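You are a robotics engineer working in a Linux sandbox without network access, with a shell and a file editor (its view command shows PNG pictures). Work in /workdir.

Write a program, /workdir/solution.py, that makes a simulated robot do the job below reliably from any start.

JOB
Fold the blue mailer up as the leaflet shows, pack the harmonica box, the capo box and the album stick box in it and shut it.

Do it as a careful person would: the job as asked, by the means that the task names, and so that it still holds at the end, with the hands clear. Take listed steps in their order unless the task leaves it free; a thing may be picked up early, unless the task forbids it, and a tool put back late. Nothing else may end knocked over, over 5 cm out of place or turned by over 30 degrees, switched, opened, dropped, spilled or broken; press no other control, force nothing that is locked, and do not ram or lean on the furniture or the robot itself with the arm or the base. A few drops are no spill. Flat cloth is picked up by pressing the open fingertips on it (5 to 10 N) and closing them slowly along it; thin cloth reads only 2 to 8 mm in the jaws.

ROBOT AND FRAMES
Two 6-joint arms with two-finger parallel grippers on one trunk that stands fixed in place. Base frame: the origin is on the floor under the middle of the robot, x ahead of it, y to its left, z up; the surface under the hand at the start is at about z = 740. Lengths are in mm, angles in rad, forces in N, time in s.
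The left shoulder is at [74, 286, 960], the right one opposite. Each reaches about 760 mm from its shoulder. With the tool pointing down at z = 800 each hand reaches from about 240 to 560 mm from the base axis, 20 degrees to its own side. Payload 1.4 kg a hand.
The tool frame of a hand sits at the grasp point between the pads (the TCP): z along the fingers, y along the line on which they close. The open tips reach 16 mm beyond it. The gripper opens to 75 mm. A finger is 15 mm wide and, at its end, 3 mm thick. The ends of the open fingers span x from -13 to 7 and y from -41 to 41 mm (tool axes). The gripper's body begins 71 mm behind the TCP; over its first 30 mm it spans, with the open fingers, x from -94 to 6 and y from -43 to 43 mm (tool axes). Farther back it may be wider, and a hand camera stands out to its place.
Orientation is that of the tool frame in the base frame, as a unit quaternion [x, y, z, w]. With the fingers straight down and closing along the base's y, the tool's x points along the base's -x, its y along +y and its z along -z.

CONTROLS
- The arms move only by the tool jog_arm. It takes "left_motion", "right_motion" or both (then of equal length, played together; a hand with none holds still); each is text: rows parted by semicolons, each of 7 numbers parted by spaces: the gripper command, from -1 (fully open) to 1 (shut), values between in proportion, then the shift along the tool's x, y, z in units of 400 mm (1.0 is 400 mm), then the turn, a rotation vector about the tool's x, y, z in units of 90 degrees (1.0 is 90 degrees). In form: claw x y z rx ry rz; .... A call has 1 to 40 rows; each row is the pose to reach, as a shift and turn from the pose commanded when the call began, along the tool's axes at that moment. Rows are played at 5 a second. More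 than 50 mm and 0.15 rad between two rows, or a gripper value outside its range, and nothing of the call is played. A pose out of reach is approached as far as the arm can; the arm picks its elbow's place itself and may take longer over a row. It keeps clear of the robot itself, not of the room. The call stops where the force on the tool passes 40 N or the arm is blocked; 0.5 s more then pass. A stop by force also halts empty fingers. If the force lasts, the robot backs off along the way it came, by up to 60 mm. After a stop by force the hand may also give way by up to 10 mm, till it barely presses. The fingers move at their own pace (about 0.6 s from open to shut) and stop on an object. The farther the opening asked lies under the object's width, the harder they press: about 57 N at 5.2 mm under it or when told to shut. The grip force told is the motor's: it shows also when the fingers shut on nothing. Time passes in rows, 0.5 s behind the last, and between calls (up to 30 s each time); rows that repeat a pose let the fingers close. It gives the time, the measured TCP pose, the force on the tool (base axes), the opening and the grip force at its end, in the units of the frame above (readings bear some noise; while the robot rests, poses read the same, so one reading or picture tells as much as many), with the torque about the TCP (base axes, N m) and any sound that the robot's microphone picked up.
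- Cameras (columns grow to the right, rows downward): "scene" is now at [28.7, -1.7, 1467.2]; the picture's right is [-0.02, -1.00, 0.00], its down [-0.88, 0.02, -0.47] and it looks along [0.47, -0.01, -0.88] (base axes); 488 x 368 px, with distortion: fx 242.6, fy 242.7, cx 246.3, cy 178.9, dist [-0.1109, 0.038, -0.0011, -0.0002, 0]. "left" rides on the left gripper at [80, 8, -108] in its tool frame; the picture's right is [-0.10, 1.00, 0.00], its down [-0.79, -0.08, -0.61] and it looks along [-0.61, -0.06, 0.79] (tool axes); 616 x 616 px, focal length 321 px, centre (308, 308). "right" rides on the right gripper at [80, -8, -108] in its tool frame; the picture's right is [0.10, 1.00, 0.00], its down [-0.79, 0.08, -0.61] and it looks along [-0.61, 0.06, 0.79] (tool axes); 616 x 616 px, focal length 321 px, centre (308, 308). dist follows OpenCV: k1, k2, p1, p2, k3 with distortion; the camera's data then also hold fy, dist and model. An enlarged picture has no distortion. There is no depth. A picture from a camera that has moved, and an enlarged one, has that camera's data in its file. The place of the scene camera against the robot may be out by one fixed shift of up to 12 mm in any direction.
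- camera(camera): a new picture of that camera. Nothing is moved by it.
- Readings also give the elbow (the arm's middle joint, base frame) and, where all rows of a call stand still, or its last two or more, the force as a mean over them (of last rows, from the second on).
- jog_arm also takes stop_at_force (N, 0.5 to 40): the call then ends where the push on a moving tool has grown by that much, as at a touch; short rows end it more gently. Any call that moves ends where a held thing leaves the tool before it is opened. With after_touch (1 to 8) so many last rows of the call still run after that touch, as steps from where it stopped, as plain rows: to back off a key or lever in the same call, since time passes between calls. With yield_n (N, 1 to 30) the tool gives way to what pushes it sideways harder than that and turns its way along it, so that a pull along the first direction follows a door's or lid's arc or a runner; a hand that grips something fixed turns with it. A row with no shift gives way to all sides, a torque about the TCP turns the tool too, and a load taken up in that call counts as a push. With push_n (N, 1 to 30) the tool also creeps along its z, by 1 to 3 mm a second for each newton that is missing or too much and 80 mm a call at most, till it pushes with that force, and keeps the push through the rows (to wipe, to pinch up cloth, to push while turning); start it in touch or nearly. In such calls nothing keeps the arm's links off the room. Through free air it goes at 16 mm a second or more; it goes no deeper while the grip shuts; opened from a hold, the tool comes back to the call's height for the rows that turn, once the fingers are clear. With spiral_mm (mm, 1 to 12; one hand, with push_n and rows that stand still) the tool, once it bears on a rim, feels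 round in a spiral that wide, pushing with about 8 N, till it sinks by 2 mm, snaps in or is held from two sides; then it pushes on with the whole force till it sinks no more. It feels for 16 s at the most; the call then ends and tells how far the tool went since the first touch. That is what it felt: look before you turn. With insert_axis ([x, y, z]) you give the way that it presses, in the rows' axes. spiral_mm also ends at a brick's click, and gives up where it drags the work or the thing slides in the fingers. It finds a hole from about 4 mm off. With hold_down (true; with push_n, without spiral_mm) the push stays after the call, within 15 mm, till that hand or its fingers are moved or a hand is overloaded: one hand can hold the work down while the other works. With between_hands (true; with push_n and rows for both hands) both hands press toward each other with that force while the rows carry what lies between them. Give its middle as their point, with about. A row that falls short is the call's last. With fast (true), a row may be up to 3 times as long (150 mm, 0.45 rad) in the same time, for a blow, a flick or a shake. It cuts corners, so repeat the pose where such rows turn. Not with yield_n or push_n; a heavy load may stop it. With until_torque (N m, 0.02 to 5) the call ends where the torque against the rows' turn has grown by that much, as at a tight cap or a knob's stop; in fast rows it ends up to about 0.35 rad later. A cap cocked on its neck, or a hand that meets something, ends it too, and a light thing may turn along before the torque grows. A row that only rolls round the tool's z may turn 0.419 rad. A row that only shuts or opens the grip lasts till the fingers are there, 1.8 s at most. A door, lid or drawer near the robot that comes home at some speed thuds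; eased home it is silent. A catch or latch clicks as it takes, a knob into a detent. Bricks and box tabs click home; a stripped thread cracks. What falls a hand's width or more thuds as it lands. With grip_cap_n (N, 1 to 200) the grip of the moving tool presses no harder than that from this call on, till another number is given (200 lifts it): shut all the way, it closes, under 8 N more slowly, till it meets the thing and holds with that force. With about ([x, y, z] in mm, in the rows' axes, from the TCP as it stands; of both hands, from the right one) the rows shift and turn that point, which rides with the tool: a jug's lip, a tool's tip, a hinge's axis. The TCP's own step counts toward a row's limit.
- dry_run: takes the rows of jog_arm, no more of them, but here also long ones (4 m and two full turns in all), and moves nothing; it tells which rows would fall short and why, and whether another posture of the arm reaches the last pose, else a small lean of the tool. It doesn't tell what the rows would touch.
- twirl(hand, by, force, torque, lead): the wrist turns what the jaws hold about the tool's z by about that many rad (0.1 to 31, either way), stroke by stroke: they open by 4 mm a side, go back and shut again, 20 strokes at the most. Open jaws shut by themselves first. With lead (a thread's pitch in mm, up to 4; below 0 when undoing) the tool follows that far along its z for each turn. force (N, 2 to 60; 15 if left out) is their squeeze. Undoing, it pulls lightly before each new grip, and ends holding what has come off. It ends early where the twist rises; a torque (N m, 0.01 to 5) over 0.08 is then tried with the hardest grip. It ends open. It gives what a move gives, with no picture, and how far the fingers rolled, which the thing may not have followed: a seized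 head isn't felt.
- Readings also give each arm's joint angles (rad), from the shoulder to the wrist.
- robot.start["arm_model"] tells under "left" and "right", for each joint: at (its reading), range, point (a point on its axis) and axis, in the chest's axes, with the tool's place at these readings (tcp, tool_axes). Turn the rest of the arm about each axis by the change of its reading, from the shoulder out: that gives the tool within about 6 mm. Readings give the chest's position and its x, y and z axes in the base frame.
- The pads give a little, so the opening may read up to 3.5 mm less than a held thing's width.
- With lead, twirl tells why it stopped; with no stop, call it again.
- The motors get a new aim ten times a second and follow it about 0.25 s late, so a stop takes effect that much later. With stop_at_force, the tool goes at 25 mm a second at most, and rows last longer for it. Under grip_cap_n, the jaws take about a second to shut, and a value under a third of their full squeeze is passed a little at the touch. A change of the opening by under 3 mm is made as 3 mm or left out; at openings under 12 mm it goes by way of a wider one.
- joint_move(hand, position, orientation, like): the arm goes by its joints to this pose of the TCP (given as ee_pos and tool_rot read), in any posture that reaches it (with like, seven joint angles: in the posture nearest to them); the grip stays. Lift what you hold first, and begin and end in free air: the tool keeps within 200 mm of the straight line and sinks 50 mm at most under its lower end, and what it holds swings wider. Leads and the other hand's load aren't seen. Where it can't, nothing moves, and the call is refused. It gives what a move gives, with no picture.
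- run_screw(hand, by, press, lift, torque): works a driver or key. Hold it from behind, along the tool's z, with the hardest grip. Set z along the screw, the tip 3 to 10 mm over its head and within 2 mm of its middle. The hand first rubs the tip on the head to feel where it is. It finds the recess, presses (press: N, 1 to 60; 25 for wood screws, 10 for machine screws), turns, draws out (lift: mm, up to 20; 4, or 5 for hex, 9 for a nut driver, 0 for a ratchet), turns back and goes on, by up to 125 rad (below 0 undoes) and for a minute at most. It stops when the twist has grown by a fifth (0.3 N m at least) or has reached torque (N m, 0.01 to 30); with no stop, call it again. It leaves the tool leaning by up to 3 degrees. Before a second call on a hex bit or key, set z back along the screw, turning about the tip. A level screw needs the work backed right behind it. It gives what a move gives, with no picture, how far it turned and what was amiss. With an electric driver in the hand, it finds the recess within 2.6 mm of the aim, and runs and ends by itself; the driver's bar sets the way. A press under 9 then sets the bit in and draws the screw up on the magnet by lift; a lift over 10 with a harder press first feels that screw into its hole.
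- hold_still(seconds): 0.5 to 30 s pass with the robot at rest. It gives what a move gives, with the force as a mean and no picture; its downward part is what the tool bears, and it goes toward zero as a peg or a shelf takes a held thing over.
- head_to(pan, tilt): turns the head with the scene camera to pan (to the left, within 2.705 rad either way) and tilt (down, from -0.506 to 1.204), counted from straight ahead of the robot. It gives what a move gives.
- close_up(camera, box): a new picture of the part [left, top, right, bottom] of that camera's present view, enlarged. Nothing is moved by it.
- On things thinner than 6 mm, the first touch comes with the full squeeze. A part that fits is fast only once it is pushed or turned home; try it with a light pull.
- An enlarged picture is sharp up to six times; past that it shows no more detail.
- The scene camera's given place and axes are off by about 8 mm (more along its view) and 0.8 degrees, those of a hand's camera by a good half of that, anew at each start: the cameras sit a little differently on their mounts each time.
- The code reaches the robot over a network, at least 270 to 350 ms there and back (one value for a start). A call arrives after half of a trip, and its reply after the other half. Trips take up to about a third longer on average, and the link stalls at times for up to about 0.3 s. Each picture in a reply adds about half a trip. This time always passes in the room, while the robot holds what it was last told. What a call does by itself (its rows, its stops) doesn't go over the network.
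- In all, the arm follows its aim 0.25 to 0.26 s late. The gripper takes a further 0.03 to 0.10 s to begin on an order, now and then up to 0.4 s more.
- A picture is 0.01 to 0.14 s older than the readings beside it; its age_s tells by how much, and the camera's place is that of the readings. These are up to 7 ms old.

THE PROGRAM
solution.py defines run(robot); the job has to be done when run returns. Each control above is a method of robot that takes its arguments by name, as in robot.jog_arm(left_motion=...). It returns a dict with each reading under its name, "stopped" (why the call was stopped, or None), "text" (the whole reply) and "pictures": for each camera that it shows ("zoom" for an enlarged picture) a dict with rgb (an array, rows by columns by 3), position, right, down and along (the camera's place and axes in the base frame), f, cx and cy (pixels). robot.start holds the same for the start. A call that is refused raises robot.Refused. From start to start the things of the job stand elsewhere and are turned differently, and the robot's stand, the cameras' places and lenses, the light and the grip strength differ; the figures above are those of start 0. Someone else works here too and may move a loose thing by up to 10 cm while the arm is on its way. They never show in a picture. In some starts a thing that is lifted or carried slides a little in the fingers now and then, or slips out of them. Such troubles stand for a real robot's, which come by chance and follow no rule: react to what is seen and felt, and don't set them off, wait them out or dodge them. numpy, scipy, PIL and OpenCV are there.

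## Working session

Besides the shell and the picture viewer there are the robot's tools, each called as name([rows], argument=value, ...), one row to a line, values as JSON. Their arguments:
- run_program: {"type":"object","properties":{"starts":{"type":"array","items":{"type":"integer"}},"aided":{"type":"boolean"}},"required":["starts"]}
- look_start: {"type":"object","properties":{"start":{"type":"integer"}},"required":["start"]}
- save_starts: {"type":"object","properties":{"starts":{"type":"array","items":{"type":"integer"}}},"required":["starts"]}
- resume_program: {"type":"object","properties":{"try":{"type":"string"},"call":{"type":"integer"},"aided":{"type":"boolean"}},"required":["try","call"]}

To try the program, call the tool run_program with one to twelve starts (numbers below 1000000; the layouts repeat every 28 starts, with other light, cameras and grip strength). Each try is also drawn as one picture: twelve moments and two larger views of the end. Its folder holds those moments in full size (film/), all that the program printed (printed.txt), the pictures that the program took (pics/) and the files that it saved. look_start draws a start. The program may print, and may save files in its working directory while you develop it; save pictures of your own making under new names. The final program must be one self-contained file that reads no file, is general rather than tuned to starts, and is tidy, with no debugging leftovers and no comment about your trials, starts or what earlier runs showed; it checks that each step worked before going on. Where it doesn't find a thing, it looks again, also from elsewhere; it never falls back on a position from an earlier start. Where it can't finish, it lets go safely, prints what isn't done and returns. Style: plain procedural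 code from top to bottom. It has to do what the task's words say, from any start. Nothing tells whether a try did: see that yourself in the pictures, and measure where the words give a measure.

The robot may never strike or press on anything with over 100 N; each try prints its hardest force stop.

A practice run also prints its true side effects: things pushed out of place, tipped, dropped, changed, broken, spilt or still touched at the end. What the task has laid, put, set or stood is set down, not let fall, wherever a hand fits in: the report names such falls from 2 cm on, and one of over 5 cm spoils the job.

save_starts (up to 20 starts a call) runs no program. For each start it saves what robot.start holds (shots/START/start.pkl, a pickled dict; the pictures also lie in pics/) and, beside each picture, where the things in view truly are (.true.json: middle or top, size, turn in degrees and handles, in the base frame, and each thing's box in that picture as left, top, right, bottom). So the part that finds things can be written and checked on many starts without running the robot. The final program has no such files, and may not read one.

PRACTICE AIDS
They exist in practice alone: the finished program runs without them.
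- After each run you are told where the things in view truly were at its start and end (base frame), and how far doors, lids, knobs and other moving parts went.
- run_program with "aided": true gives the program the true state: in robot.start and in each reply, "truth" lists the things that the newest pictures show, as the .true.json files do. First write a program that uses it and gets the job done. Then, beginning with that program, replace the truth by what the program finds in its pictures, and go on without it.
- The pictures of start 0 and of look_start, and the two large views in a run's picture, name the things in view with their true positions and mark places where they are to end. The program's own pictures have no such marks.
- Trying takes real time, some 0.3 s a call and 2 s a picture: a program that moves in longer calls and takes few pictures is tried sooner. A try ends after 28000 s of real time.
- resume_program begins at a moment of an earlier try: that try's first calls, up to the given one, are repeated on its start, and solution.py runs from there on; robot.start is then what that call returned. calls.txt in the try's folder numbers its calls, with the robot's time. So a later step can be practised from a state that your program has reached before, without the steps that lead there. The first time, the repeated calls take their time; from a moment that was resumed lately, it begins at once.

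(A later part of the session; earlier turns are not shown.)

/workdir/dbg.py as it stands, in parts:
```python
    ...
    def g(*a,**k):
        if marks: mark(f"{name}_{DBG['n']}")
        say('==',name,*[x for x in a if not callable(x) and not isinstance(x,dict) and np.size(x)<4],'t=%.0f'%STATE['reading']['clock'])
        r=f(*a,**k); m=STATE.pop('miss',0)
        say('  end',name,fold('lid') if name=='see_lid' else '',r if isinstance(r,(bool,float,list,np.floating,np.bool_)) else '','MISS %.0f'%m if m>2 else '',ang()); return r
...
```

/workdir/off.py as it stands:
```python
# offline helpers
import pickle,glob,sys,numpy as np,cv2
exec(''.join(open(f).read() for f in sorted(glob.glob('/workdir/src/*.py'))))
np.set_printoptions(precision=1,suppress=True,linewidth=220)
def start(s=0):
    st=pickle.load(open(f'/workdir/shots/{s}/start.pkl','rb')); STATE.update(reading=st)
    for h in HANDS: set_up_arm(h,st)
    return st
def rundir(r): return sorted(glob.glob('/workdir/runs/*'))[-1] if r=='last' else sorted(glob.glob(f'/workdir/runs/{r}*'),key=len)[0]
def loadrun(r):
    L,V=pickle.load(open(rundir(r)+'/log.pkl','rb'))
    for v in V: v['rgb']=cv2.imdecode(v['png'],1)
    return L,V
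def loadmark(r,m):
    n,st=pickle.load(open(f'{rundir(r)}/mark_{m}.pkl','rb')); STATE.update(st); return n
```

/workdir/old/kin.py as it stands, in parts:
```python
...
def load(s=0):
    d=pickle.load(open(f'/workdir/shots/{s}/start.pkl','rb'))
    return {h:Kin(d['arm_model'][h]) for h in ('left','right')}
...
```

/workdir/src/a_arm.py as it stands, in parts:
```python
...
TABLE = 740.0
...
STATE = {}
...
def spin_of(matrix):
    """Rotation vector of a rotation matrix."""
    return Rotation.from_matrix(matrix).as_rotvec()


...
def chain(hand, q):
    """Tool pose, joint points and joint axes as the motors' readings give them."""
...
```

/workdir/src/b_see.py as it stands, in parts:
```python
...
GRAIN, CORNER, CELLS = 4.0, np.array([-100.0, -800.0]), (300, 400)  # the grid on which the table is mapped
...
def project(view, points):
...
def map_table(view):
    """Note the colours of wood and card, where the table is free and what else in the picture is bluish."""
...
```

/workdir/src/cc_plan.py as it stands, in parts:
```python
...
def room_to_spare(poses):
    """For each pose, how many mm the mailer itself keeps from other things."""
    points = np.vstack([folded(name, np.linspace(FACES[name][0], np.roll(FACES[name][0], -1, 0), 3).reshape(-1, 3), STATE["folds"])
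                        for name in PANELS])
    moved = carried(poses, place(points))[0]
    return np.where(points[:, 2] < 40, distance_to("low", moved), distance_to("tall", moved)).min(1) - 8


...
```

```bash
cd /workdir && for x in "3 181 207" "4 227 251" "1 149 171"; do set -- $x; echo "## $1"; python3 tl.py 065_start$1 $2 $3 lr 065_start$1 bent | cut -c1-190; done
```

```text
## 3
182 off [-1  1  0] | l (-187 188 52.9) (-155 188 76.8) op40 lack(3 2 3) F(2 -1 0) 
183 off [-1  1  0] | l (-185 191 54.9) (-153 191 79.3) op40 lack(1 -1 0) F(1 -2 -0) | r (37 -6 87.0) op0 lack(-1 5 6) F(1 -4 -0) 
184 off [-1  1  0] | l (-185 192 55.3) (-153 191 79.6) op40 lack(1 -1 -0) F(1 -2 0) | r (36 -6 13.5) op0 lack(-0 5 9) F(1 -1 0) 
185 off [-1  1  0] | l (-185 191 54.4) (-153 191 78.8) op40 lack(1 -1 1) F(1 -2 0) | r (36 -2 19.3) op0 lack(0 1 3) F(0 0 -1) 
186 off [-1  1  0] | l (-185 191 54.4) (-153 191 78.8) op40 lack(1 -1 1) F(1 -2 -0) | r (34 2 19.1) op0 lack(1 -2 -8) F(1 -2 1) 
187 off [-1  1  0] | l (-185 191 54.4) (-153 191 78.8) op40 lack(1 -1 1) F(1 -2 0) | r (37 0 11.1) op0 lack(-2 -1 -0) F(1 -2 1) 
188 off [-1  1  0] | l (-185 191 54.4) (-153 191 78.8) op40 lack(1 -1 1) F(1 -2 0) | r (37 0 11.5) op0 lack(-1 -1 -1) F(2 -2 1) 
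189 off [-1  1  0] | l (-185 192 54.8) (-153 192 79.2) op40 lack(1 -1 0) F(1 -1 0) | r (37 0 10.7) op0 lack(-1 -1 0) F(2 -2 1) 
190 off [-1  1  0] | l (-185 191 54.9) (-153 191 79.3) op40 lack(1 -1 0) F(1 -2 0) | r (34 2 4.8) op0 lack(1 -3 -2) F(4 -3 12) 
191 off [-1  1  0] | l (-186 212 11.9) (-164 210 45.6) op40 lack(8 -13 5) F(1 -2 1) | r (33 1 4.3) op0 lack(0 0 -0) F(0 0 1) 
192 off [-1  1  0] | l (-178 201 4.5) (-158 200 39.0) op40 lack(1 -2 12) F(-1 2 -1) | r (33 1 4.3) op0 lack(0 0 -0) F(-0 0 0) 
193 off [-1  1  0] | l (-179 202 18.7) (-159 202 53.1) op40 lack(2 -4 -2) F(-0 0 -1) | r (33 1 4.3) op0 lack(0 0 -0) F(0 0 0) 
194 off [-1  1  0] | l (-183 211 15.9) (-162 209 49.8) op40 lack(5 -12 1) F(2 -2 0) | r (33 1 4.3) op0 lack(0 0 -0) F(-0 0 0) 
195 off [-1  1  0] | l (-184 212 -2.2) (-164 210 30.7) op39 lack(7 -13 5) F(2 -10 11) | r (33 1 4.2) op0 lack(-0 -0 0) F(-0 0 0) 
196 off [-1  1  0] | l (-181 207 0.7) (-161 205 34.8) op40 lack(4 -8 5) F(-1 2 -0) | r (33 1 4.6) op0 lack(0 -0 -0) F(0 1 -0) 
197 off [-1  1  0] | l (-126 202 1.7) (-106 201 36.2) op40 lack(5 -3 -0) F(-4 3 1) | r (33 1 4.6) op0 lack(0 -0 -0) F(-0 0 0) 
198 off [1 2 0] | l (-114 194 11.5) (-94 189 45.9) op40 lack(-3 1 6) F(-3 2 -1) | r (31 -0 4.6) op0 lack(0 -0 -0) F(-0 -0 1) lw=28
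199 off [ 3  4 -2] t2 | l (-115 185 36.7) (-95 176 70.0) op40 lack(-0 -0 2) F(-2 2 -2) | r (28 1 7.1) op0 lack(2 -2 -3) F(-0 0 0) lw=32 back=5 lid=2
200 off [ 9  0 -3] t4 | l (-114 178 55.7) (-94 165 87.4) op40 lack(-1 0 2) F(-2 2 -2) | r (20 6 9.4) op0 lack(3 -3 -5) F(2 0 2) lw=37 back=8
201 off [ 7 -1 -2] t6 | l (-113 170 72.3) (-92 152 101.4) op40 lack(2 1 4) F(-1 2 -3) | r (21 7 11.6) op0 lack(5 -3 -7) F(2 -1 3) lw=42 back=11 lid=5
202 off [ 6 -3 -1] t8 | l (-109 163 89.7) (-88 140 115.2) op40 lack(2 -1 3) F(-1 2 -2) | r (20 8 14.4) op0 lack(6 -3 -10) F(1 -1 4) lw=49 back=14 lid=7
203 off [ 7 -2 -1] | l (-106 144 112.7) (-86 117 134.7) op40 lack(-1 2 -6) F(-0 1 -1) | r (23 6 9.5) op0 lack(2 -2 -5) F(-0 0 0) lw=29 back=-0 lid=0
204 off [ 7 -2 -1] | l (-102 126 126.2) (-82 95 143.2) op40 lack(-4 3 -7) F(-1 0 0) | r (24 6 8.4) op0 lack(2 -2 -4) F(-0 -0 -0) 
205 off [ 7 -2 -1] | l (-103 127 127.9) (-83 96 144.7) op40 lack(-3 2 -9) F(-0 0 0) | r (23 5 8.4) op0 lack(3 -1 -4) F(-0 0 -0) 
206 off [ 7 -2 -1] | l (-202 175 56.7) (-183 164 90.1) op40 lack(-2 11 -7) F(2 -2 1) | r (23 5 8.4) op0 lack(3 -1 -4) F(0 0 0) 
## 4
228 off [1 1 0] | l (-186 190 55.5) (-154 190 79.7) op40 lack(0 -1 -0) F(1 -2 -0) 
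229 off [1 1 0] | l (-185 193 57.2) (-154 193 81.7) op40 lack(-0 -4 -2) F(1 -2 0) | r (35 -6 88.4) op0 lack(-1 5 4) F(-0 -0 1) 
230 off [1 1 0] | l (-185 193 57.3) (-154 193 81.8) op40 lack(-0 -4 -2) F(0 -2 0) | r (34 -7 14.9) op0 lack(0 6 8) F(0 -0 0) 
231 off [1 1 0] | l (-185 193 56.6) (-153 193 81.2) op40 lack(-1 -4 -2) F(1 -2 0) | r (35 -0 19.8) op0 lack(-1 -1 3) F(-1 1 -1) 
232 off [1 1 0] | l (-185 194 57.0) (-154 194 81.5) op40 lack(-1 -5 -2) F(1 -2 0) | r (34 0 14.0) op0 lack(0 -1 -3) F(1 -1 1) 
233 off [1 1 0] | l (-185 194 57.0) (-154 194 81.5) op40 lack(-1 -5 -2) F(1 -2 0) | r (32 2 16.3) op0 lack(2 -3 -5) F(1 -1 1) 
234 off [1 1 0] | l (-185 194 57.0) (-154 194 81.5) op40 lack(-1 -5 -2) F(1 -2 0) | r (35 -2 9.0) op0 lack(-2 1 2) F(-0 -0 1) 
235 off [1 1 0] | l (-185 194 57.0) (-154 194 81.5) op40 lack(-1 -5 -2) F(0 -2 0) | r (34 -2 12.3) op0 lack(0 0 -1) F(-0 0 -1) 
236 off [1 1 0] | l (-185 195 57.4) (-154 194 81.9) op40 lack(-0 -5 -2) F(1 -2 0) | r (34 -1 -0.3) op0 lack(0 0 3) F(3 -3 13) 
237 off [1 1 0] | l (-180 199 18.7) (-160 199 53.2) op40 lack(1 -2 -2) F(1 -2 1) | r (34 -2 -1.1) op0 lack(0 1 4) F(3 -3 13) 
238 off [1 1 0] | l (-179 196 17.4) (-159 196 52.1) op40 lack(-1 1 -1) F(0 -0 1) | r (33 -2 -0.7) op0 lack(0 0 3) F(3 -3 13) 
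239 off [1 1 0] | l (-180 198 -0.2) (-160 198 34.1) op40 lack(1 -1 3) F(1 -3 6) | r (33 -2 -0.6) op0 lack(1 1 3) F(3 -2 12) 
240 off [1 1 0] | l (-178 196 3.8) (-159 197 38.6) op40 lack(-0 1 3) F(-1 1 -2) | r (33 -2 -0.2) op0 lack(1 0 3) F(3 -3 12) 
241 off [1 1 0] | l (-122 196 2.1) (-102 196 36.9) op40 lack(-1 1 2) F(-2 2 -1) | r (33 -2 -0.2) op0 lack(1 0 3) F(3 -2 12) lw=18
242 off [1 1 0] | l (-116 191 15.2) (-96 187 49.6) op40 lack(-1 4 5) F(-2 2 -2) | r (33 -2 -1.2) op0 lack(1 1 4) F(3 -2 12) lw=32
243 off [1 1 0] | l (-111 189 34.9) (-90 180 68.0) op40 lack(3 2 6) F(-2 1 -2) | r (33 -2 -0.7) op0 lack(1 0 3) F(3 -1 11) back=2 flap=-4 lw=56
244 off [ 1  2 -1] | l (-100 183 71.1) (-81 168 102.5) op40 lack(-2 -2 -11) F(-1 1 -1) | r (33 -2 -0.7) op0 lack(1 0 3) F(2 -1 11) back=1 flap=0 lw=43
245 off [ 1  2 -1] | l (-97 167 83.5) (-77 148 112.6) op40 lack(-5 3 -5) F(0 1 -1) | r (33 -3 -1.6) op0 lack(1 1 4) F(2 -3 12) lw=38
246 off [ 1  2 -1] | l (-100 155 96.3) (-80 132 122.1) op40 lack(-2 1 -1) F(-1 1 -1) | r (33 -3 -1.6) op0 lack(1 1 4) F(1 -2 12) 
247 off [ 1  2 -1] | l (-100 140 108.8) (-80 113 130.7) op40 lack(-1 1 1) F(-0 2 -2) | r (33 -2 -1.0) op0 lack(1 0 4) F(3 -2 12) 
248 off [ 1  2 -1] | l (-100 119 116.3) (-80 90 134.7) op40 lack(-1 4 4) F(0 0 -0) | r (33 -2 -1.0) op0 lack(1 0 4) F(3 -2 12) 
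249 off [ 1  2 -1] | l (-100 120 117.6) (-80 90 135.7) op40 lack(-1 4 3) F(0 0 1) | r (32 -2 -0.7) op0 lack(1 0 3) F(3 -2 13) 
250 off [ 1  2 -1] | l (-202 183 51.9) (-182 170 83.9) op40 lack(3 -1 1) F(1 -2 1) | r (33 -3 -1.1) op0 lack(1 1 4) F(2 -1 12) 
## 1
150 off [1 1 0] | l (-187 183 48.7) (-155 184 72.8) op40 lack(1 6 7) F(1 -3 -1) 
151 off [1 1 0] | l (-186 190 53.6) (-154 190 78.1) op40 lack(-1 -1 2) F(1 -3 1) | r (35 -6 87.1) op0 lack(-1 5 6) F(-2 0 0) 
152 off [1 1 0] | l (-185 190 53.6) (-153 190 78.1) op40 lack(-2 -0 2) F(-0 -3 0) | r (34 -5 16.1) op0 lack(0 4 7) F(0 0 0) 
153 off [1 1 0] | l (-185 190 53.6) (-153 190 78.1) op40 lack(-2 -0 2) F(1 -3 0) | r (35 1 25.3) op0 lack(-1 -2 -3) F(-1 1 -1) 
154 off [1 1 0] | l (-185 190 53.6) (-153 190 78.1) op40 lack(-2 -0 2) F(0 -2 0) | r (33 3 17.6) op0 lack(1 -4 -7) F(1 -1 1) 
155 off [1 1 0] | l (-185 190 54.1) (-153 190 78.6) op40 lack(-2 -1 1) F(1 -3 0) | r (35 -0 11.4) op0 lack(-1 -1 -1) F(0 -0 1) 
156 off [1 1 0] | l (-185 190 54.1) (-153 190 78.6) op40 lack(-2 -1 1) F(0 -2 0) | r (34 -2 0.7) op0 lack(0 1 2) F(4 -3 14) 
157 off [1 1 0] | l (-181 196 14.0) (-161 196 48.6) op40 lack(2 1 2) F(1 -3 1) | r (33 -2 0.4) op0 lack(1 2 2) F(4 -3 14) 
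158 off [1 1 0] | l (-180 197 15.1) (-160 197 49.7) op40 lack(1 -0 1) F(-0 -1 -1) | r (33 -3 0.5) op0 lack(1 2 2) F(4 -3 14) 
159 off [1 1 0] | l (-180 195 1.2) (-160 196 35.5) op40 lack(0 2 1) F(-2 -2 6) | r (33 -2 0.9) op0 lack(1 1 2) F(3 -3 13) 
160 off [1 1 0] | l (-179 195 3.6) (-159 196 38.4) op40 lack(-0 2 5) F(-1 2 -1) | r (34 -2 0.9) op0 lack(0 1 2) F(4 -4 14) 
161 off [1 1 0] | l (-123 195 3.0) (-103 196 37.7) op40 lack(-1 2 2) F(-1 3 -1) | r (34 -2 0.9) op0 lack(0 1 2) F(3 -3 14) lw=18
162 off [1 1 0] | l (-117 190 16.6) (-97 186 51.1) op40 lack(-1 6 5) F(-2 3 -2) | r (34 -2 -0.1) op0 lack(-0 1 3) F(3 -3 13) back=2 lw=30
163 off [ 2  3 -1] | l (-114 185 38.6) (-93 176 72.1) op40 lack(2 2 4) F(-2 1 -4) | r (33 -2 0.3) op0 lack(0 0 2) F(3 -3 12) back=9 lid=3 lw=36
164 off [ 2  5 -2] | l (-112 176 56.0) (-90 163 87.3) op40 lack(5 -1 6) F(-2 2 -3) | r (33 -2 1.0) op0 lack(0 -1 2) F(3 -1 13) back=15 lid=6 lw=43
165 off [ 2  5 -3] | l (-112 163 76.4) (-90 146 105.4) op40 lack(3 -0 4) F(-2 1 -3) | r (33 -1 0.9) op0 lack(0 -1 2) F(4 -2 13) back=25 lw=45
166 off [ 2  6 -3] | l (-109 150 94.0) (-87 128 119.9) op40 lack(0 -1 2) F(-1 1 -4) | r (34 -2 0.9) op0 lack(-1 -2 2) F(3 -1 12) back=34
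167 off [ 2  6 -3] | l (-108 133 108.6) (-86 108 130.8) op40 lack(0 0 2) F(-1 2 -4) | r (34 -2 -0.1) op0 lack(-1 -2 3) F(4 -2 13) back=44
168 off [ 2  6 -3] | l (-108 116 120.2) (-86 87 138.2) op40 lack(1 0 2) F(-1 1 -3) | r (34 -2 -0.1) op0 lack(-1 -2 3) F(4 -3 13) back=53
169 off [ 2  6 -3] | l (-108 115 121.5) (-86 86 139.5) op40 lack(1 1 1) F(-2 1 -2) | r (34 -2 0.0) op0 lack(-1 -2 3) F(4 -2 13) 
170 off [ 3  7 -3] | l (-212 170 56.9) (-191 158 89.0) op40 lack(4 -0 -2) F(1 -2 1) | r (34 -3 -0.1) op0 lack(-1 -2 3) F(3 -2 12) back=24 lw=24
```

```bash
cd /workdir && cat > tmp/lag.py <<'EOF'
import sys,re; sys.path.insert(0,'/workdir')
exec(open('/workdir/off.py').read())
start(0); rows=[]
for d in sorted(glob.glob('/workdir/runs/06[1-9]_start*')):
    L,_=pickle.load(open(d+'/log.pkl','rb')); txt=open(d+'/out.txt').read()
    st={int(m[1]):(m[2],int(m[0] and m[3] is not None)) for m in re.finditer(r'\[(\d+)\]   >> stopped in row \d+ \((\w+) hand\): the arm was (blocked)?',txt)}
    for n,name,A,*_ in L:
        if name!='jog_arm': continue
        for h,(q,sent,goal,op) in A.items():
            p,R=chain(h,q)[:2]; p1,R1=chain(h,sent)[:2]
            rows.append((d[-10:],n,h,np.linalg.norm(p-p1),np.linalg.norm(spin_of(R.T@R1)),np.abs(q-sent).max(),st.get(n,('',))[0]==h))
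for r in rows:
    if r[-1]: print('B',r[0],r[1],r[2],'%.0f %.3f %.3f'%r[3:6])
ok=[r for r in rows if not r[-1]]
for k in (3,4,5):
    print([('%s %d %.0f %.2f %.2f'%(r[0][-1],r[1],*r[3:6])) for r in sorted(ok,key=lambda r:-r[k])[:8]])
EOF
python3 tmp/lag.py; python3 - <<'EOF'
import sys; sys.path.insert(0,'/workdir')
exec(open('/workdir/off.py').read())
ims=[]
for r,n in (('065_start4',251),('065_start5',None),('065_start7',-1)):
    L,V=loadrun(r); v=[v for v in V if v['n']==n][0] if n and n>0 else V[-1]
    ims.append(cv2.resize(v['rgb'],(488,368)))
cv2.imwrite('/workdir/tmp/m.png',np.hstack(ims)[...,::-1])
EOF
grep look runs/065_start5/out.txt | head -3
```

```text
B 065_start1 416 right 151 0.305 0.186
B 065_start3 190 right 114 0.284 0.145
B 065_start3 217 right 102 0.265 0.144
B 065_start3 246 right 105 0.275 0.155
B 065_start6 160 right 111 0.315 0.189
B 065_start6 191 left 33 0.205 0.255
B 065_start6 192 right 94 0.280 0.180
B 065_start6 194 left 60 0.114 0.261
['1 424 132 0.27 0.16', '1 426 132 0.27 0.16', '1 420 132 0.27 0.15', '1 432 132 0.27 0.15', '1 439 132 0.28 0.15', '1 436 131 0.28 0.15', '2 440 131 0.28 0.17', '0 431 131 0.28 0.17']
['0 678 109 0.31 0.15', '1 499 99 0.30 0.13', '2 224 103 0.29 0.24', '1 145 112 0.29 0.13', '2 217 103 0.29 0.24', '2 218 103 0.29 0.24', '2 219 103 0.29 0.24', '2 220 103 0.29 0.24']
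['0 558 83 0.12 0.29', '2 224 103 0.29 0.24', '6 75 67 0.18 0.24', '3 176 62 0.19 0.24', '2 217 103 0.29 0.24', '2 218 103 0.29 0.24', '2 219 103 0.29 0.24', '2 220 103 0.29 0.24']
[49] look q=3.5 (321,104,-32) err [ 1.  -0.1  0.1] lid=-0-1
[50] look q=2.9 (321,103,-32) err [ 1.3 -0.5  0.1] lid=-0-1
[51] look q=2.9 (321,103,-32) err [ 1.3 -0.5  0.1] lid=-0-1
```

View /workdir/tmp/m.png

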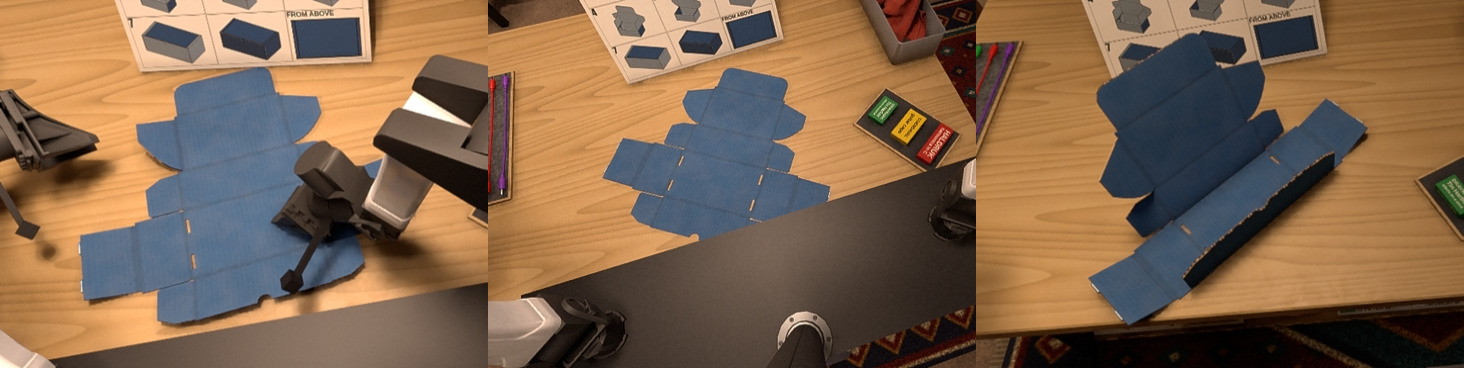

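```bash
cd /workdir && cat >> tmp/lag.py <<'EOF'
print('growth')
prev={}; G=[]
for r in rows:
    k=(r[0],r[2]); p=prev.get(k,(0,0,0)); G.append((r,r[3]-p[0],r[4]-p[1])); prev[k]=r[3:6]
print([('%s %d %.0f %.2f'%(g[0][0][-1],g[0][1],g[1],g[2])) for g in G if g[0][-1]])
print([('%s %d%s %.0f %.2f'%(g[0][0][-1],g[0][1],g[0][2][0],g[1],g[2])) for g in sorted(G,key=lambda g:-g[2]) if not g[0][-1]][:25])
EOF
python3 tmp/lag.py | tail -2; grep -v STOP runs/065_start7/out.txt | grep -v '^  *File\|^    \|^Trace' | cut -c1-170 | sed -n '/== carry_by/,$p' | head -24; grep -h "stopped in" runs/065_start[128]/out.txt | cut -c1-120
```

```text
['1 416 65 0.13', '3 190 100 0.26', '3 217 93 0.23', '3 246 77 0.22', '6 160 92 0.27', '6 191 22 0.18', '6 192 -2 0.01', '6 194 32 -0.03']
['8 454r 106 0.26', '1 418r 129 0.26', '8 189r 84 0.26', '7 117l 99 0.26', '4 289r 81 0.26', '8 115l 92 0.26', '2 153r 84 0.25', '2 209r 89 0.25', '1 123l 93 0.25', '7 163r 92 0.25', '8 225r 90 0.25', '2 534l 90 0.25', '7 67l 76 0.24', '4 236r 71 0.24', '2 118l 84 0.24', '1 515l 86 0.24', '7 146r 96 0.24', '7 282l 83 0.24', '4 263r 75 0.24', '2 135r 74 0.24', '4 204l 92 0.23', '1 93l 74 0.23', '8 150r 69 0.23', '7 219r 82 0.23', '7 84l 70 0.22']
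[191] == carry_by_side [420. 155. -80.] t=458
[201] == carry left [420. 155. -80.] t=478
[206]   end carry    bw=44 fw=18 liw=33 llw=26 lwt=5
[209]   end carry_by_side    fw=18 liw=22 llw=26
[210] look q=0.5 (422,155,10) err [1.4 0.1 0. ] front=18-4 back=44-2 lid=-0+2 li=22-2 lw=26-2 ri=16-6
[210] == raise_back_wall 150 t=492
[236]   end raise_back_wall    lbe=-9 liw=21 llw=26
[237] look q=0.7 (420,155,10) err [ 0.   0.4 -0. ] front=18-2 back=86-4 lid=1+4 li=21-1 lw=26+1 ri=16-3
[237] == raise_front_wall 140 t=557
[271]   end raise_front_wall    lbe=-9 liw=21 llw=26 | off [ 7 29 14] tilt 0
[272] look q=5.3 (427,155,16) err [-23.    1.5  -8.2] front=32+18 back=74-1 lid=0-8 li=21-16 lw=26+6 ri=17+5
[273] look q=0.3 (450,153,25) err [ 0.1 -0.8  0.6] front=32-4 back=74-5 lid=0+4 li=21-3 lw=26-0 ri=17-5
[273] == raise_front_wall 147 t=633
[284]   >> stopped in row 7 (right hand): the force on the tool passed its limit at 55 N (the readings are from after the stop); the commanded pose is now the measured on
[304]   end raise_front_wall    lbe=-9 liw=21 llw=26 | off [ 2 36 15] tilt 0
[305] look q=4.7 (457,153,32) err [-27.5 -12.8  -8.9] front=39+25 back=74-11 lid=0-4 li=21-9 lw=26+3 ri=17+0
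[306] look q=0.3 (485,166,41) err [ 0.4 -0.7  0.4] front=39+5 back=74-6 lid=0+6 li=21-4 lw=26+1 ri=17-4
[306] == raise_front_wall 150 t=710
[332]   >> right hand out of reach, approached as far as the arm can: row 16 (row 16: joint 4 at its end (1 is at the shoulder); short by 13.0 mm and 0.017 rad)
[336]   end raise_front_wall   MISS 14 lbe=-9 liw=21 llw=26 | off [0 5 2] tilt 0
[337] look q=0.5 (490,169,43) err [ 1.6 -0.3  0.8] front=84-0 back=74-4 lid=0+4 li=21-5 lw=26+1 ri=17-2
[337] MARK walls
[337] == take_hold right t=781
[338] look q=0.6 (490,169,43) err [ 1.7 -0.4  0.8] front=84-1 back=74-4 lid=0+4 li=21-4 lw=26+1 ri=17-2
[408]   >> stopped in row 2 (right hand): the held thing left the tool; the commanded pose is now the measured one
[408]   >> STOP stopped in row 2 (right hand): the held thing left the tool; the commanded pose is now the measured one
[411]   >> stopped in row 3 (right hand): the held thing left the tool; the commanded pose is now the measured one
[411]   >> STOP stopped in row 3 (right hand): the held thing left the tool; the commanded pose is now the measured one
[416]   >> stopped in row 8 (right hand): the arm was blocked; the commanded pose is now the measured one
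[416]   >> STOP stopped in row 8 (right hand): the arm was blocked; the commanded pose is now the measured one
[499]   >> stopped in row 2 (left hand): the held thing left the tool; the commanded pose is now the measured one
[499]   >> STOP stopped in row 2 (left hand): the held thing left the tool; the commanded pose is now the measured one
[502]   >> stopped in row 3 (left hand): the held thing left the tool; the commanded pose is now the measured one
[502]   >> STOP stopped in row 3 (left hand): the held thing left the tool; the commanded pose is now the measured one
[513]   >> stopped in row 12 (left hand): the held thing left the tool; the commanded pose is now the measured one
[513]   >> STOP stopped in row 12 (left hand): the held thing left the tool; the commanded pose is now the measured one
[432]   >> stopped in row 3 (right hand): the held thing left the tool; the commanded pose is now the measured one
[432]   >> STOP stopped in row 3 (right hand): the held thing left the tool; the commanded pose is now the measured one
[435]   >> stopped in row 5 (right hand): the held thing left the tool; the commanded pose is now the measured one
[435]   >> STOP stopped in row 5 (right hand): the held thing left the tool; the commanded pose is now the measured one
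[441]   >> stopped in row 8 (right hand): the held thing left the tool; the commanded pose is now the measured one
[441]   >> STOP stopped in row 8 (right hand): the held thing left the tool; the commanded pose is now the measured one
[511]   >> stopped in row 3 (left hand): the held thing left the tool; the commanded pose is now the measured one
[511]   >> STOP stopped in row 3 (left hand): the held thing left the tool; the commanded pose is now the measured one
[525]   >> stopped in row 8 (left hand): the held thing left the tool; the commanded pose is now the measured one
[525]   >> STOP stopped in row 8 (left hand): the held thing left the tool; the commanded pose is now the measured one
[532]   >> stopped in row 8 (left hand): the held thing left the tool; the commanded pose is now the measured one
[532]   >> STOP stopped in row 8 (left hand): the held thing left the tool; the commanded pose is now the measured one
[445]   >> stopped in row 2 (right hand): the held thing left the tool; the commanded pose is now the measured one
[445]   >> STOP stopped in row 2 (right hand): the held thing left the tool; the commanded pose is now the measured one
[452]   >> stopped in row 5 (right hand): the held thing left the tool; the commanded pose is now the measured one
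[452]   >> STOP stopped in row 5 (right hand): the held thing left the tool; the commanded pose is now the measured one
[517]   >> stopped in row 2 (left hand): the held thing left the tool; the commanded pose is now the measured one
[517]   >> STOP stopped in row 2 (left hand): the held thing left the tool; the commanded pose is now the measured one
[529]   >> stopped in row 7 (left hand): the held thing left the tool; the commanded pose is now the measured one
[529]   >> STOP stopped in row 7 (left hand): the held thing left the tool; the commanded pose is now the measured one
```

```bash
cd /workdir && python3 tl.py 065_start7 247 271 r 065_start7 bent | cut -c1-150; python3 tl.py 065_start7 256 262 l 065_start7 bent | cut -c1-150; echo; python3 tl.py 065_start7 282 288 r 065_start7 bent | cut -c1-150; grep -n "raise_front" runs/065_start[128]/out.txt | cut -c1-140;  python3 tl.py 065_start8 226 236 r 065_start8 bent | cut -c1-150
```

```text
247 off [ 0  0 -1] | r (72 -138 100.9) (71 -94 108.5) op45 lack(3 0 -1) F(-1 -0 1) 
248 off [ 0  0 -1] | r (56 -139 13.7) (61 -100 36.0) op45 lack(-2 1 4) F(0 0 0) 
249 off [ 0  0 -1] | r (52 -136 25.4) (57 -97 48.3) op45 lack(2 -2 -8) F(-0 1 -1) 
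250 off [ 0  0 -1] | r (54 -137 20.4) (59 -98 43.2) op45 lack(-0 -1 -3) F(1 -0 1) 
251 off [ 0  0 -1] | r (55 -139 16.8) (60 -100 39.3) op45 lack(-1 1 1) F(1 -1 1) 
252 off [ 0  0 -1] | r (58 -146 -8.6) (62 -106 13.1) op46 lack(-4 7 13) F(0 1 3) front=7
253 off [ 0  0 -1] | r (55 -143 -5.1) (59 -104 17.0) op45 lack(-0 4 7) F(1 -1 1) front=11
254 off [ 0  0 -1] | r (50 -133 -1.7) (53 -93 19.9) op46 lack(5 12 2) F(2 -5 5) front=16
255 off [ 0  0 -1] | r (51 -132 -2.5) (55 -92 18.1) op46 lack(3 16 12) F(0 -4 0) 
256 off [ 0  0 -1] | r (53 -131 -0.7) (55 -90 19.2) op46 lack(2 20 21) F(-2 -6 -6) 
257 off [0 2 0] | r (56 -94 41.3) (62 -56 65.3) op46 lack(-4 -11 -13) F(0 -3 -1) front=50
258 off [0 2 0] | r (55 -86 46.2) (61 -48 70.8) op46 lack(-3 -10 -10) F(1 -3 -2) front=57
259 off [0 2 0] | r (56 -80 50.4) (62 -44 77.4) op46 lack(-4 -6 -8) F(-1 -1 -3) front=62
260 off [1 3 1] | r (51 -77 45.3) (55 -47 71.1) op40 lack(-1 0 1) F(2 -5 2) 
261 off [1 3 1] | r (50 -74 39.3) (53 -48 64.2) op36 lack(0 8 9) F(1 -6 2) 
262 off [ 3 10  4] | r (50 -72 32.4) (54 -50 56.1) op32 lack(-5 8 15) F(0 -5 0) front=59
263 off [ 5 15  7] | r (49 -70 26.2) (52 -52 48.4) op28 lack(-8 9 18) F(-0 -5 0) front=57
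264 off [ 6 21 10] | r (48 -68 21.3) (52 -52 43.7) op28 lack(-11 10 18) F(1 -7 -1) 
265 off [ 7 27 13] | r (43 -67 16.7) (48 -51 39.2) op28 lack(-10 10 15) F(2 -8 -0) front=51
266 off [ 7 29 14] | r (43 -66 12.8) (48 -49 35.2) op28 lack(-10 9 15) F(2 -8 0) front=47
267 off [ 7 29 14] | r (43 -66 12.9) (48 -49 35.4) op28 lack(-10 9 15) F(3 -9 -1) 
268 off [ 7 29 14] | r (44 -64 12.9) (49 -48 35.4) op28 lack(-10 8 15) F(4 -9 -1) 
269 off [ 7 29 14] | r (182 -159 88.6) op0 lack(-2 1 2) F(-0 -1 -0) front=32
270 off [ 7 29 14] | r (183 -158 89.6) op0 lack(-2 1 1) F(-1 -1 0) 
271 off [ 7 29 14] 
256 off [ 0  0 -1] | l (-49 10 2.2) op0 lack(3 7 2) F(-2 -1 28) 
257 off [0 2 0] | l (-48 10 2.2) op0 lack(3 6 2) F(-2 -1 26) front=50
258 off [0 2 0] | l (-48 9 2.3) op0 lack(3 7 2) F(-2 -0 28) front=57
259 off [0 2 0] | l (-48 9 2.3) op0 lack(3 7 2) F(-2 -0 29) front=62
260 off [1 3 1] | l (-49 10 2.3) op0 lack(3 6 2) F(-3 0 27) 
261 off [1 3 1] | l (-48 10 2.4) op0 lack(3 6 2) F(-3 -0 26) 
262 off [ 3 10  4] | l (-49 9 2.1) op0 lack(2 3 2) F(-2 -0 27) front=59

282 off [-1  0 -1] 
283 off [-1  0 -1] | r (71 -137 93.6) (71 -93 101.7) op45 lack(3 -1 -3) F(0 -0 1) 
284 off [-1  0 -1] | r (59 -154 7.9) (63 -113 26.8) op45 lack(-4 14 3) F(3 -3 9) front=18
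285 off [-1  0 -1] | r (58 -155 7.4) (61 -114 26.3) op45 lack(0 0 -0) F(0 -1 1) 
286 off [-1  0 -1] | r (57 -153 3.6) (61 -113 23.9) op45 lack(-2 14 -8) F(9 -15 33) 
287 off [-1  0 -1] | r (56 -144 10.5) (61 -105 31.6) op45 lack(-2 5 1) F(0 -0 -1) front=24
288 off [-1  0 -1] | r (55 -140 6.1) (59 -99 26.2) op46 lack(-0 18 4) F(3 -8 10) 
runs/065_start1/out.txt:31:[210] == raise_front_wall 140 t=529
runs/065_start1/out.txt:32:[242]   end raise_front_wall    fw=82 lbe=-10 liw=17 llw=27 | off [3 3 1] tilt 0
runs/065_start2/out.txt:35:[227] == raise_front_wall 140 t=533
runs/065_start2/out.txt:36:[259]   end raise_front_wall    lbe=-9 liw=21 llw=27 | off [1 4 2] tilt 0
runs/065_start8/out.txt:38:[243] == raise_front_wall 140 t=578
runs/065_start8/out.txt:39:[276]   end raise_front_wall    lbe=-9 liw=21 llw=28 | off [2 4 1] tilt 0
226 off [ 0 -1  0] | r (148 -41 1.5) op0 lack(-0 1 1) F(1 -1 20) back=49 lw=30
227 off [ 0 -1  0] | r (148 -41 1.5) op0 lack(-0 1 1) F(2 -1 20) back=57
228 off [ 0 -1  0] t1 | r (148 -41 1.5) op0 lack(-0 1 1) F(2 -1 20) back=64
229 off [ 1 -1  0] t2 | r (147 -40 1.5) op0 lack(-0 1 1) F(2 -0 20) ro=2 back=70 lid=1 lw=32
230 off [ 1 -1  0] t2 | r (147 -40 1.8) op0 lack(-0 1 1) F(0 -1 20) back=80 lw=28
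231 off [ 0 -1  0] | r (148 -41 0.9) op0 lack(-0 1 2) F(0 -0 19) ro=-0 back=91
232 off [ 0 -1  0] | r (148 -41 0.9) op0 lack(-0 1 2) F(1 -1 19) back=102 lid=3
233 off [ 0 -1  0] | r (148 -41 0.9) op0 lack(-0 1 2) F(1 -1 20) back=114
234 off [ 0 -1  0] | r (148 -41 0.9) op0 lack(-0 1 2) F(0 -0 20) back=134
235 off [ 0 -1  0] | r (148 -41 0.9) op0 lack(-0 1 2) F(1 -1 20) rbe=-2 lbe=-2 back=136
236 off [ 0 -1  0] | r (148 -41 0.9) op0 lack(-0 1 2) F(1 -0 20) rbe=-5 lbe=-5 back=139 lid=6
```

```bash
cd /workdir && python3 - <<'EOF'
import sys,json; sys.path.insert(0,'/workdir')
exec(open('/workdir/off.py').read())
print([t['name'] for t in json.load(open(glob.glob('shots/4/pics/*scene*.true.json')[0])) if 'mailer' not in t['name']] if glob.glob('shots/4/pics/*scene*.true.json') else glob.glob('shots/4/*'))
ims=[]
for s in (4,7,6):
    r=f'065_start{s}'; L,V=loadrun(r); loadmark(r,'cal')
    import PIL.Image as I
    rgb=np.array(I.open(sorted(glob.glob(rundir(r)+'/pics/*scene*.png'))[0]).convert('RGB'))
    im=cv2.resize(rgb,None,fx=2,fy=2,interpolation=cv2.INTER_CUBIC)
    for key,col in (('low',(0,255,0)),('tall',(255,0,255))):
        ij=np.argwhere((STATE[key]>0)&(STATE[key]<5)); P=np.c_[CORNER+GRAIN*ij,np.full(len(ij),TABLE)]
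        for p in project(STATE['scene'],P)*2: cv2.circle(im,(int(p[0]),int(p[1])),0,col,-1)
    for p in project(STATE['scene'],np.array([(STATE['edge'],y,TABLE) for y in range(-500,700,10)]))*2: cv2.circle(im,(int(p[0]),int(p[1])),1,(0,255,255),-1)
    ims.append(im[80:520,200:720]); print(s,STATE['edge'],STATE['mailer'])
cv2.imwrite('tmp/m.png',np.hstack(ims)[...,::-1])
EOF
```

```text
Traceback (most recent call last):
  File "<stdin>", line 3, in <module>
TypeError: string indices must be integers, not 'str'
```

View /workdir/tmp/m.png

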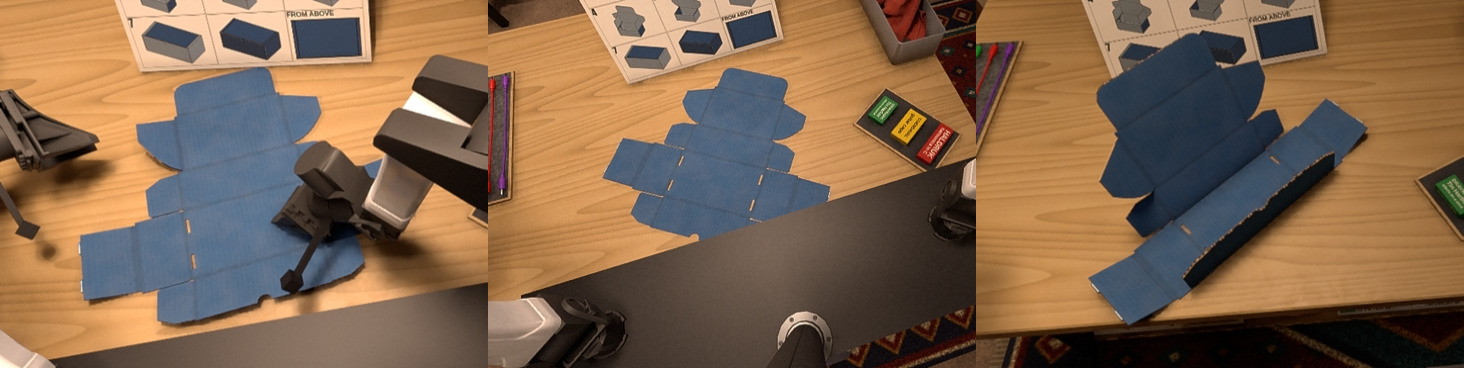

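```bash
cd /workdir && cat > tmp/maps.py <<'EOF'
import sys,json; sys.path.insert(0,'/workdir')
exec(open('/workdir/off.py').read())
ims=[]
for s in eval(sys.argv[2]):
    r=f'{sys.argv[1]}_start{s}'; loadmark(r,'cal')
    import PIL.Image as I
    rgb=np.array(I.open(sorted(glob.glob(rundir(r)+'/pics/*scene*.png'))[0]).convert('RGB'))
    if len(sys.argv)>3: STATE['scene']['rgb']=rgb; map_table(STATE['scene'])
    im=cv2.resize(rgb,None,fx=2,fy=2,interpolation=cv2.INTER_CUBIC)
    for key,col in (('low',(0,255,0)),('tall',(255,0,255))):
        ij=np.argwhere((STATE[key]>0)&(STATE[key]<5)); P=np.c_[CORNER+GRAIN*ij,np.full(len(ij),TABLE)]
        for p in project(STATE['scene'],P)*2: cv2.circle(im,(int(p[0]),int(p[1])),0,col,-1)
    for p in project(STATE['scene'],np.array([(STATE['edge'],y,TABLE) for y in range(-500,700,10)]))*2: cv2.circle(im,(int(p[0]),int(p[1])),1,(0,255,255),-1)
    ims.append(im[80:520,200:720]); print(s,STATE['edge'],STATE['mailer'])
cv2.imwrite('tmp/m.png',np.hstack(ims)[...,::-1])
EOF
python3 tmp/maps.py 065 4,7,6; python3 -c "
import json,glob
d=json.load(open(glob.glob('/workdir/shots/4/pics/*scene*.true.json')[0])); print(d.keys()); print([ (t['name'],t.get('centre'),t.get('size'),t.get('tilt')) for v in d.values() if isinstance(v,list) for t in v if 'mailer' not in t['name']])" | cut -c1-900
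```

```text
4 192.0 [ 308.    56.  -113.6]
7 296.0 [452.  196.  -73.6]
6 200.0 [372.  208.  -97.2]
dict_keys(['time_s', 'things'])
[('harmonica box', [281.0, -259.0, 756.0], [108.0, 34.0, 17.0], 0), ('capo box', [334.0, -309.0, 756.0], [85.0, 45.0, 16.0], 0), ('album stick box', [387.0, -358.0, 756.0], [70.0, 40.0, 16.0], 0), ('order board', [334.0, -309.0, 744.0], [140.0, 220.0, 8.0], 0)]
```

View /workdir/tmp/m.png

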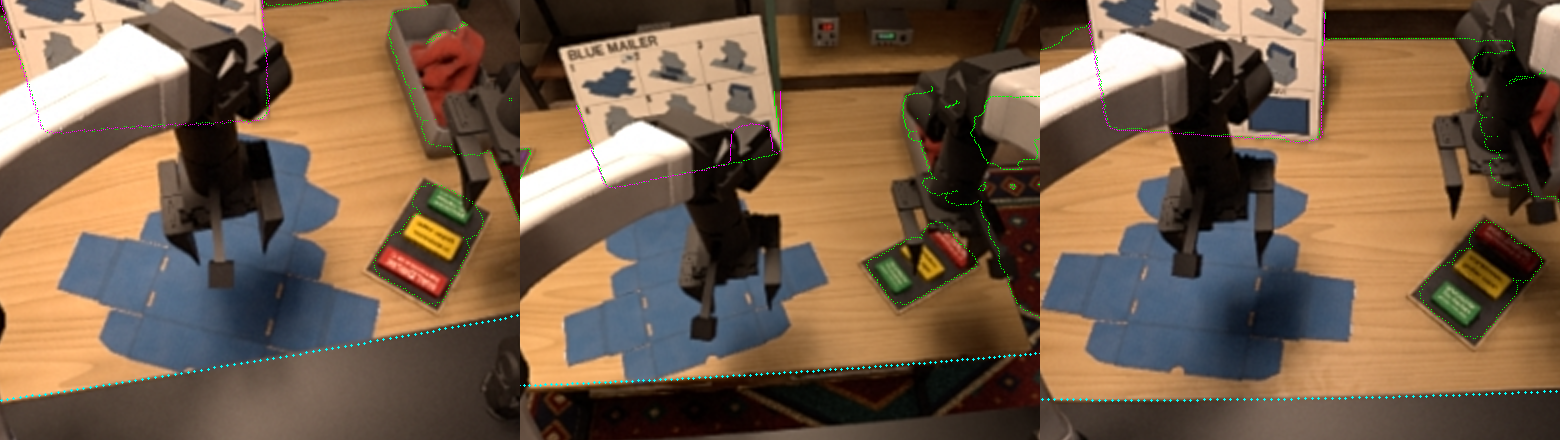

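```bash
cd /workdir && for s in 4 3; do grep -v STOP runs/065_start$s/out.txt | cut -c1-140 | sed -n '1,/MARK bent/p' | grep -v "end " | cut -c1-110; done; python3 - <<'EOF'
import sys; sys.path.insert(0,'/workdir')
exec(open('/workdir/off.py').read())
loadmark('065_start4','bent'); print(STATE['mailer'],room_to_spare(STATE['mailer'][None]))
EOF
```

```text
[48] MARK cal
[49] look q=2.8 (309,56,-23) err [ 0.8 -0.1  0.1] lid=-0-1
[50] look q=2.3 (309,56,-23) err [ 1.1 -0.3  0.2] lid=-0-1
[50] == slide_flat [340. 170. -80.] t=124
[67] look q=36.7 (317,77,-23) err [-26.1 -80.3 -29.3] lid=-0-14
[68] look q=0.1 (344,158,6) err [ 0.3  1.2 -0.3] lid=-0-0
[68] == loosen front 1.0 t=161
[76]   >> left hand out of reach, approached as far as the arm can: row 6 (row 6: the arm would meet the robot
[78]   >> left hand out of reach, approached as far as the arm can: row 4 (row 4: the arm would meet the robot
[84] look q=0.1 (347,159,6) err [-0.2  0.9 -0.1] lid=-0+0
[84] == loosen front 3.5 t=200
[91]   >> left hand out of reach, approached as far as the arm can: row 6 (row 6: the arm would meet the robot
[93]   >> left hand out of reach, approached as far as the arm can: row 5 (row 5: the arm would meet the robot
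[99] look q=0.1 (348,159,6) err [-0.   0.8 -0. ] lid=-0+0
[99] == loosen front 4.0 t=236
[103]   >> left hand out of reach, approached as far as the arm can: row 6 (row 6: the arm would meet the robo
[112] look q=0.1 (342,158,6) err [-0.6  1.4 -0.1] front=0+2 lid=-0+1
[112] == loosen front 3.3 t=277
[118]   >> left hand out of reach, approached as far as the arm can: row 4 (row 4: the arm would meet the robo
[120]   >> left hand out of reach, approached as far as the arm can: row 3 (row 3: the arm would meet the robo
[126] look q=0.1 (344,158,7) err [-0.9  0.6  0.2] lid=-0+1 front=0+2
[126] == loosen front 4.0 t=311
[134]   >> left hand out of reach, approached as far as the arm can: row 5 (row 5: the arm would meet the robo
[136]   >> left hand out of reach, approached as far as the arm can: row 4 (row 4: the arm would meet the robo
[142] look q=0.1 (346,158,7) err [-1.   1.1  0.4] lid=-0+1 front=0+2
[142] == loosen front 4.0 t=348
[146]   >> left hand out of reach, approached as far as the arm can: row 5 (row 5: the arm would meet the robo
[148]   >> left hand out of reach, approached as far as the arm can: row 5 (row 5: the arm would meet the robo
[154] look q=0.1 (347,159,7) err [-0.7  1.2  0.4] lid=-0+1 front=0+2
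[154] == loosen front 4.0 t=379
[160]   >> left hand out of reach, approached as far as the arm can: row 5 (row 5: the arm would meet the robo
[167] look q=0.1 (347,158,7) err [-1.1  0.7  0.6] lid=-0+1 front=0+2
[167] == loosen front 3.3 t=418
[173]   >> left hand out of reach, approached as far as the arm can: row 6 (row 6: the arm would meet the robo
[183] look q=0.0 (345,158,7) err [-1.2  0.8  0.5] front=14-4 lid=-0+1
[183] == loosen left inner 1.0 t=464
[197] look q=0.0 (346,159,7) err [-1.5  0.7 -0.1] front=14-3 lid=0+1 li=16+2
[197] == loosen left wing 1.0 t=502
[213] look q=0.0 (346,160,8) err [-1.5  0.5  0.1] front=14-3 lid=0+1 li=16+3 lw=16+2
[213] == loosen right inner 1.0 t=541
[227] look q=0.0 (346,160,8) err [-1.5  1.   0.1] front=14-3 lid=0+1 li=16+3 lw=16+2 ri=16-6
[227] MARK bent
[48] MARK cal
[49] look q=1.5 (288,220,7) err [ 0.4 -0.1 -0.1] lid=-0-0
[49] == loosen left wing 1.0 t=127
[65] look q=1.3 (289,221,7) err [-0.2 -0.4 -0.9] lid=0-0 lw=4+1
[65] == loosen left wing 0.3 t=167
[79] look q=1.4 (289,221,7) err [-0.1 -0.6 -0.8] lid=0-0 lw=18-0
[79] == loosen right inner 1.0 t=206
[92] look q=1.4 (289,220,8) err [ 0.2 -0.6 -0.7] lid=0-0 lw=18+0 ri=16-9
[92] == loosen right inner 0.3 t=245
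[105] look q=1.4 (289,219,8) err [ 0.2 -0.2 -0.6] lid=0-0 lw=18+0 ri=20-8
[105] == slide_flat [340. 350. -85.] t=285
[124] look q=32.1 (291,238,9) err [-41.  -96.5   1.4] lid=0+7 lw=18+9 ri=21+16
[125] look q=0.1 (333,335,7) err [ 1.4 -0.3 -0.6] lid=0-1 lw=18+0 ri=21-5
[125] == loosen left inner 1.0 t=326
[140] look q=0.2 (333,334,7) err [ 1.2 -0.6 -0.6] lid=0-0 li=16-0 lw=18+1 ri=21-4
[140] == slide_flat [330. 290. -65.] t=366
[156] look q=8.9 (332,326,11) err [  4.6  24.3 -10. ] lid=0-4 li=16-27 lw=18-29 ri=21+6
[157] look q=0.1 (328,302,21) err [ 0.3 -0.1 -0.6] lid=0-0 li=16-3 lw=18+0 ri=21-6
[157] == slide_flat [330. 290. -65.] t=400
[168] look q=0.2 (328,298,22) err [ 0.6 -1.  -0.9] lid=0-0 li=16-1 lw=18+0 ri=21-4
[168] == loosen front 1.0 t=429
[181] look q=0.1 (326,297,22) err [-0.4 -0.9 -0. ] front=14-2 lid=0+0 li=16+0 lw=18+2 ri=21-3
[181] MARK bent
[345.7 160.3 -82.4] [-4.4]
```

```bash
cd /workdir && grep -h "would meet" runs/065_start*/out.txt | cut -c1-260 | sed 's/.*approached as far as the arm can//' | head -5; grep -c "would meet" runs/065_start*/out.txt; grep -n "^def \|^[A-Z]* *=" chk.py | cut -c1-150; sed -n '/^def arm_plate/,/^def /p' chk.py | head -14; grep -n "meet" runs/065_start4/calls.txt | head -3
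```

```text
: row 6 (row 6: the arm would meet the robot's body; short by 10.0 mm and 0.035 rad)
: row 4 (row 4: the arm would meet the robot's body; short by 5.0 mm and 0.017 rad)
: row 6 (row 6: the arm would meet the robot's body; short by 7.0 mm and 0.017 rad)
: row 5 (row 5: the arm would meet the robot's body; short by 9.0 mm and 0.035 rad)
: row 6 (row 6: the arm would meet the robot's body; short by 11.0 mm and 0.035 rad)
runs/065_start1/out.txt:0
runs/065_start2/out.txt:0
runs/065_start3/out.txt:0
runs/065_start4/out.txt:13
runs/065_start5/out.txt:0
runs/065_start6/out.txt:0
runs/065_start7/out.txt:0
runs/065_start8/out.txt:0
4:def _poly_pts(poly,st):
12:def _box(lo,hi,st=9):
16:FP=_poly_pts([(7,16),(-5,16),(-50,-37),(-75,-52),(-75,-62),(7,-62)],5)
17:FT=np.interp(-FP[:,1],[-16,14,62],[2.2,8,26])
18:BODY=_box((-98,-50,-95),(7,50,-62))
19:CAM=np.vstack([_box((-20,-7,-135),(85,7,-122)),_box((74,-15,-142),(108,15,-108))])
20:def gripper(hand,g):
26:def arm_cloud(hand,q,g,true=True):
44:def arm_arm(a,b):
48:def arm_plate(a,x=165,z=866):
51:def panel_dist(P,name,folds):
57:def loc(p):
59:def arm_card(c,folds,touch=()):
69:def setm(x,y,psi): STATE['mailer']=np.array([x,y,psi-90.])
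70:def T(u,v,z,zd,yd,g=0,f=0,F=(0,0,0)):
72:def jmargin(h,q):
74:def check(h,way,other=None,q=None):
83:def fmt(o):
86:def tool(az,tilt,roll):
89:def W(p,o,g=0,f=0): return T(*p,*tool(*o),g,f)
90:def score(o): return min(o['card'][0],o['plate'][0]-10,o['arm'][0]-10,o['jm'][0]*150-o['miss']*3)
91:def cloud(h,w): return arm_cloud(h,solve(h,w[0],w[1])[0],w[2])
92:NAMES={'front wall':'front','back wall':'back','lid':'lid','tuck flap':'flap','lid flap':'flap'}
95:def replay(run,mark_run,mark,calls,hands=HANDS,near=6,folds={}):
def arm_plate(a,x=165,z=866):
    d=np.hypot(np.maximum(a[0][:,0]-x,0),np.maximum(np.abs(a[0][:,2]-z+10)-10,0))-a[1]; d[a[2]=='upper']=999
    return d.min(),a[2][d.argmin()]
def panel_dist(P,name,folds):
```

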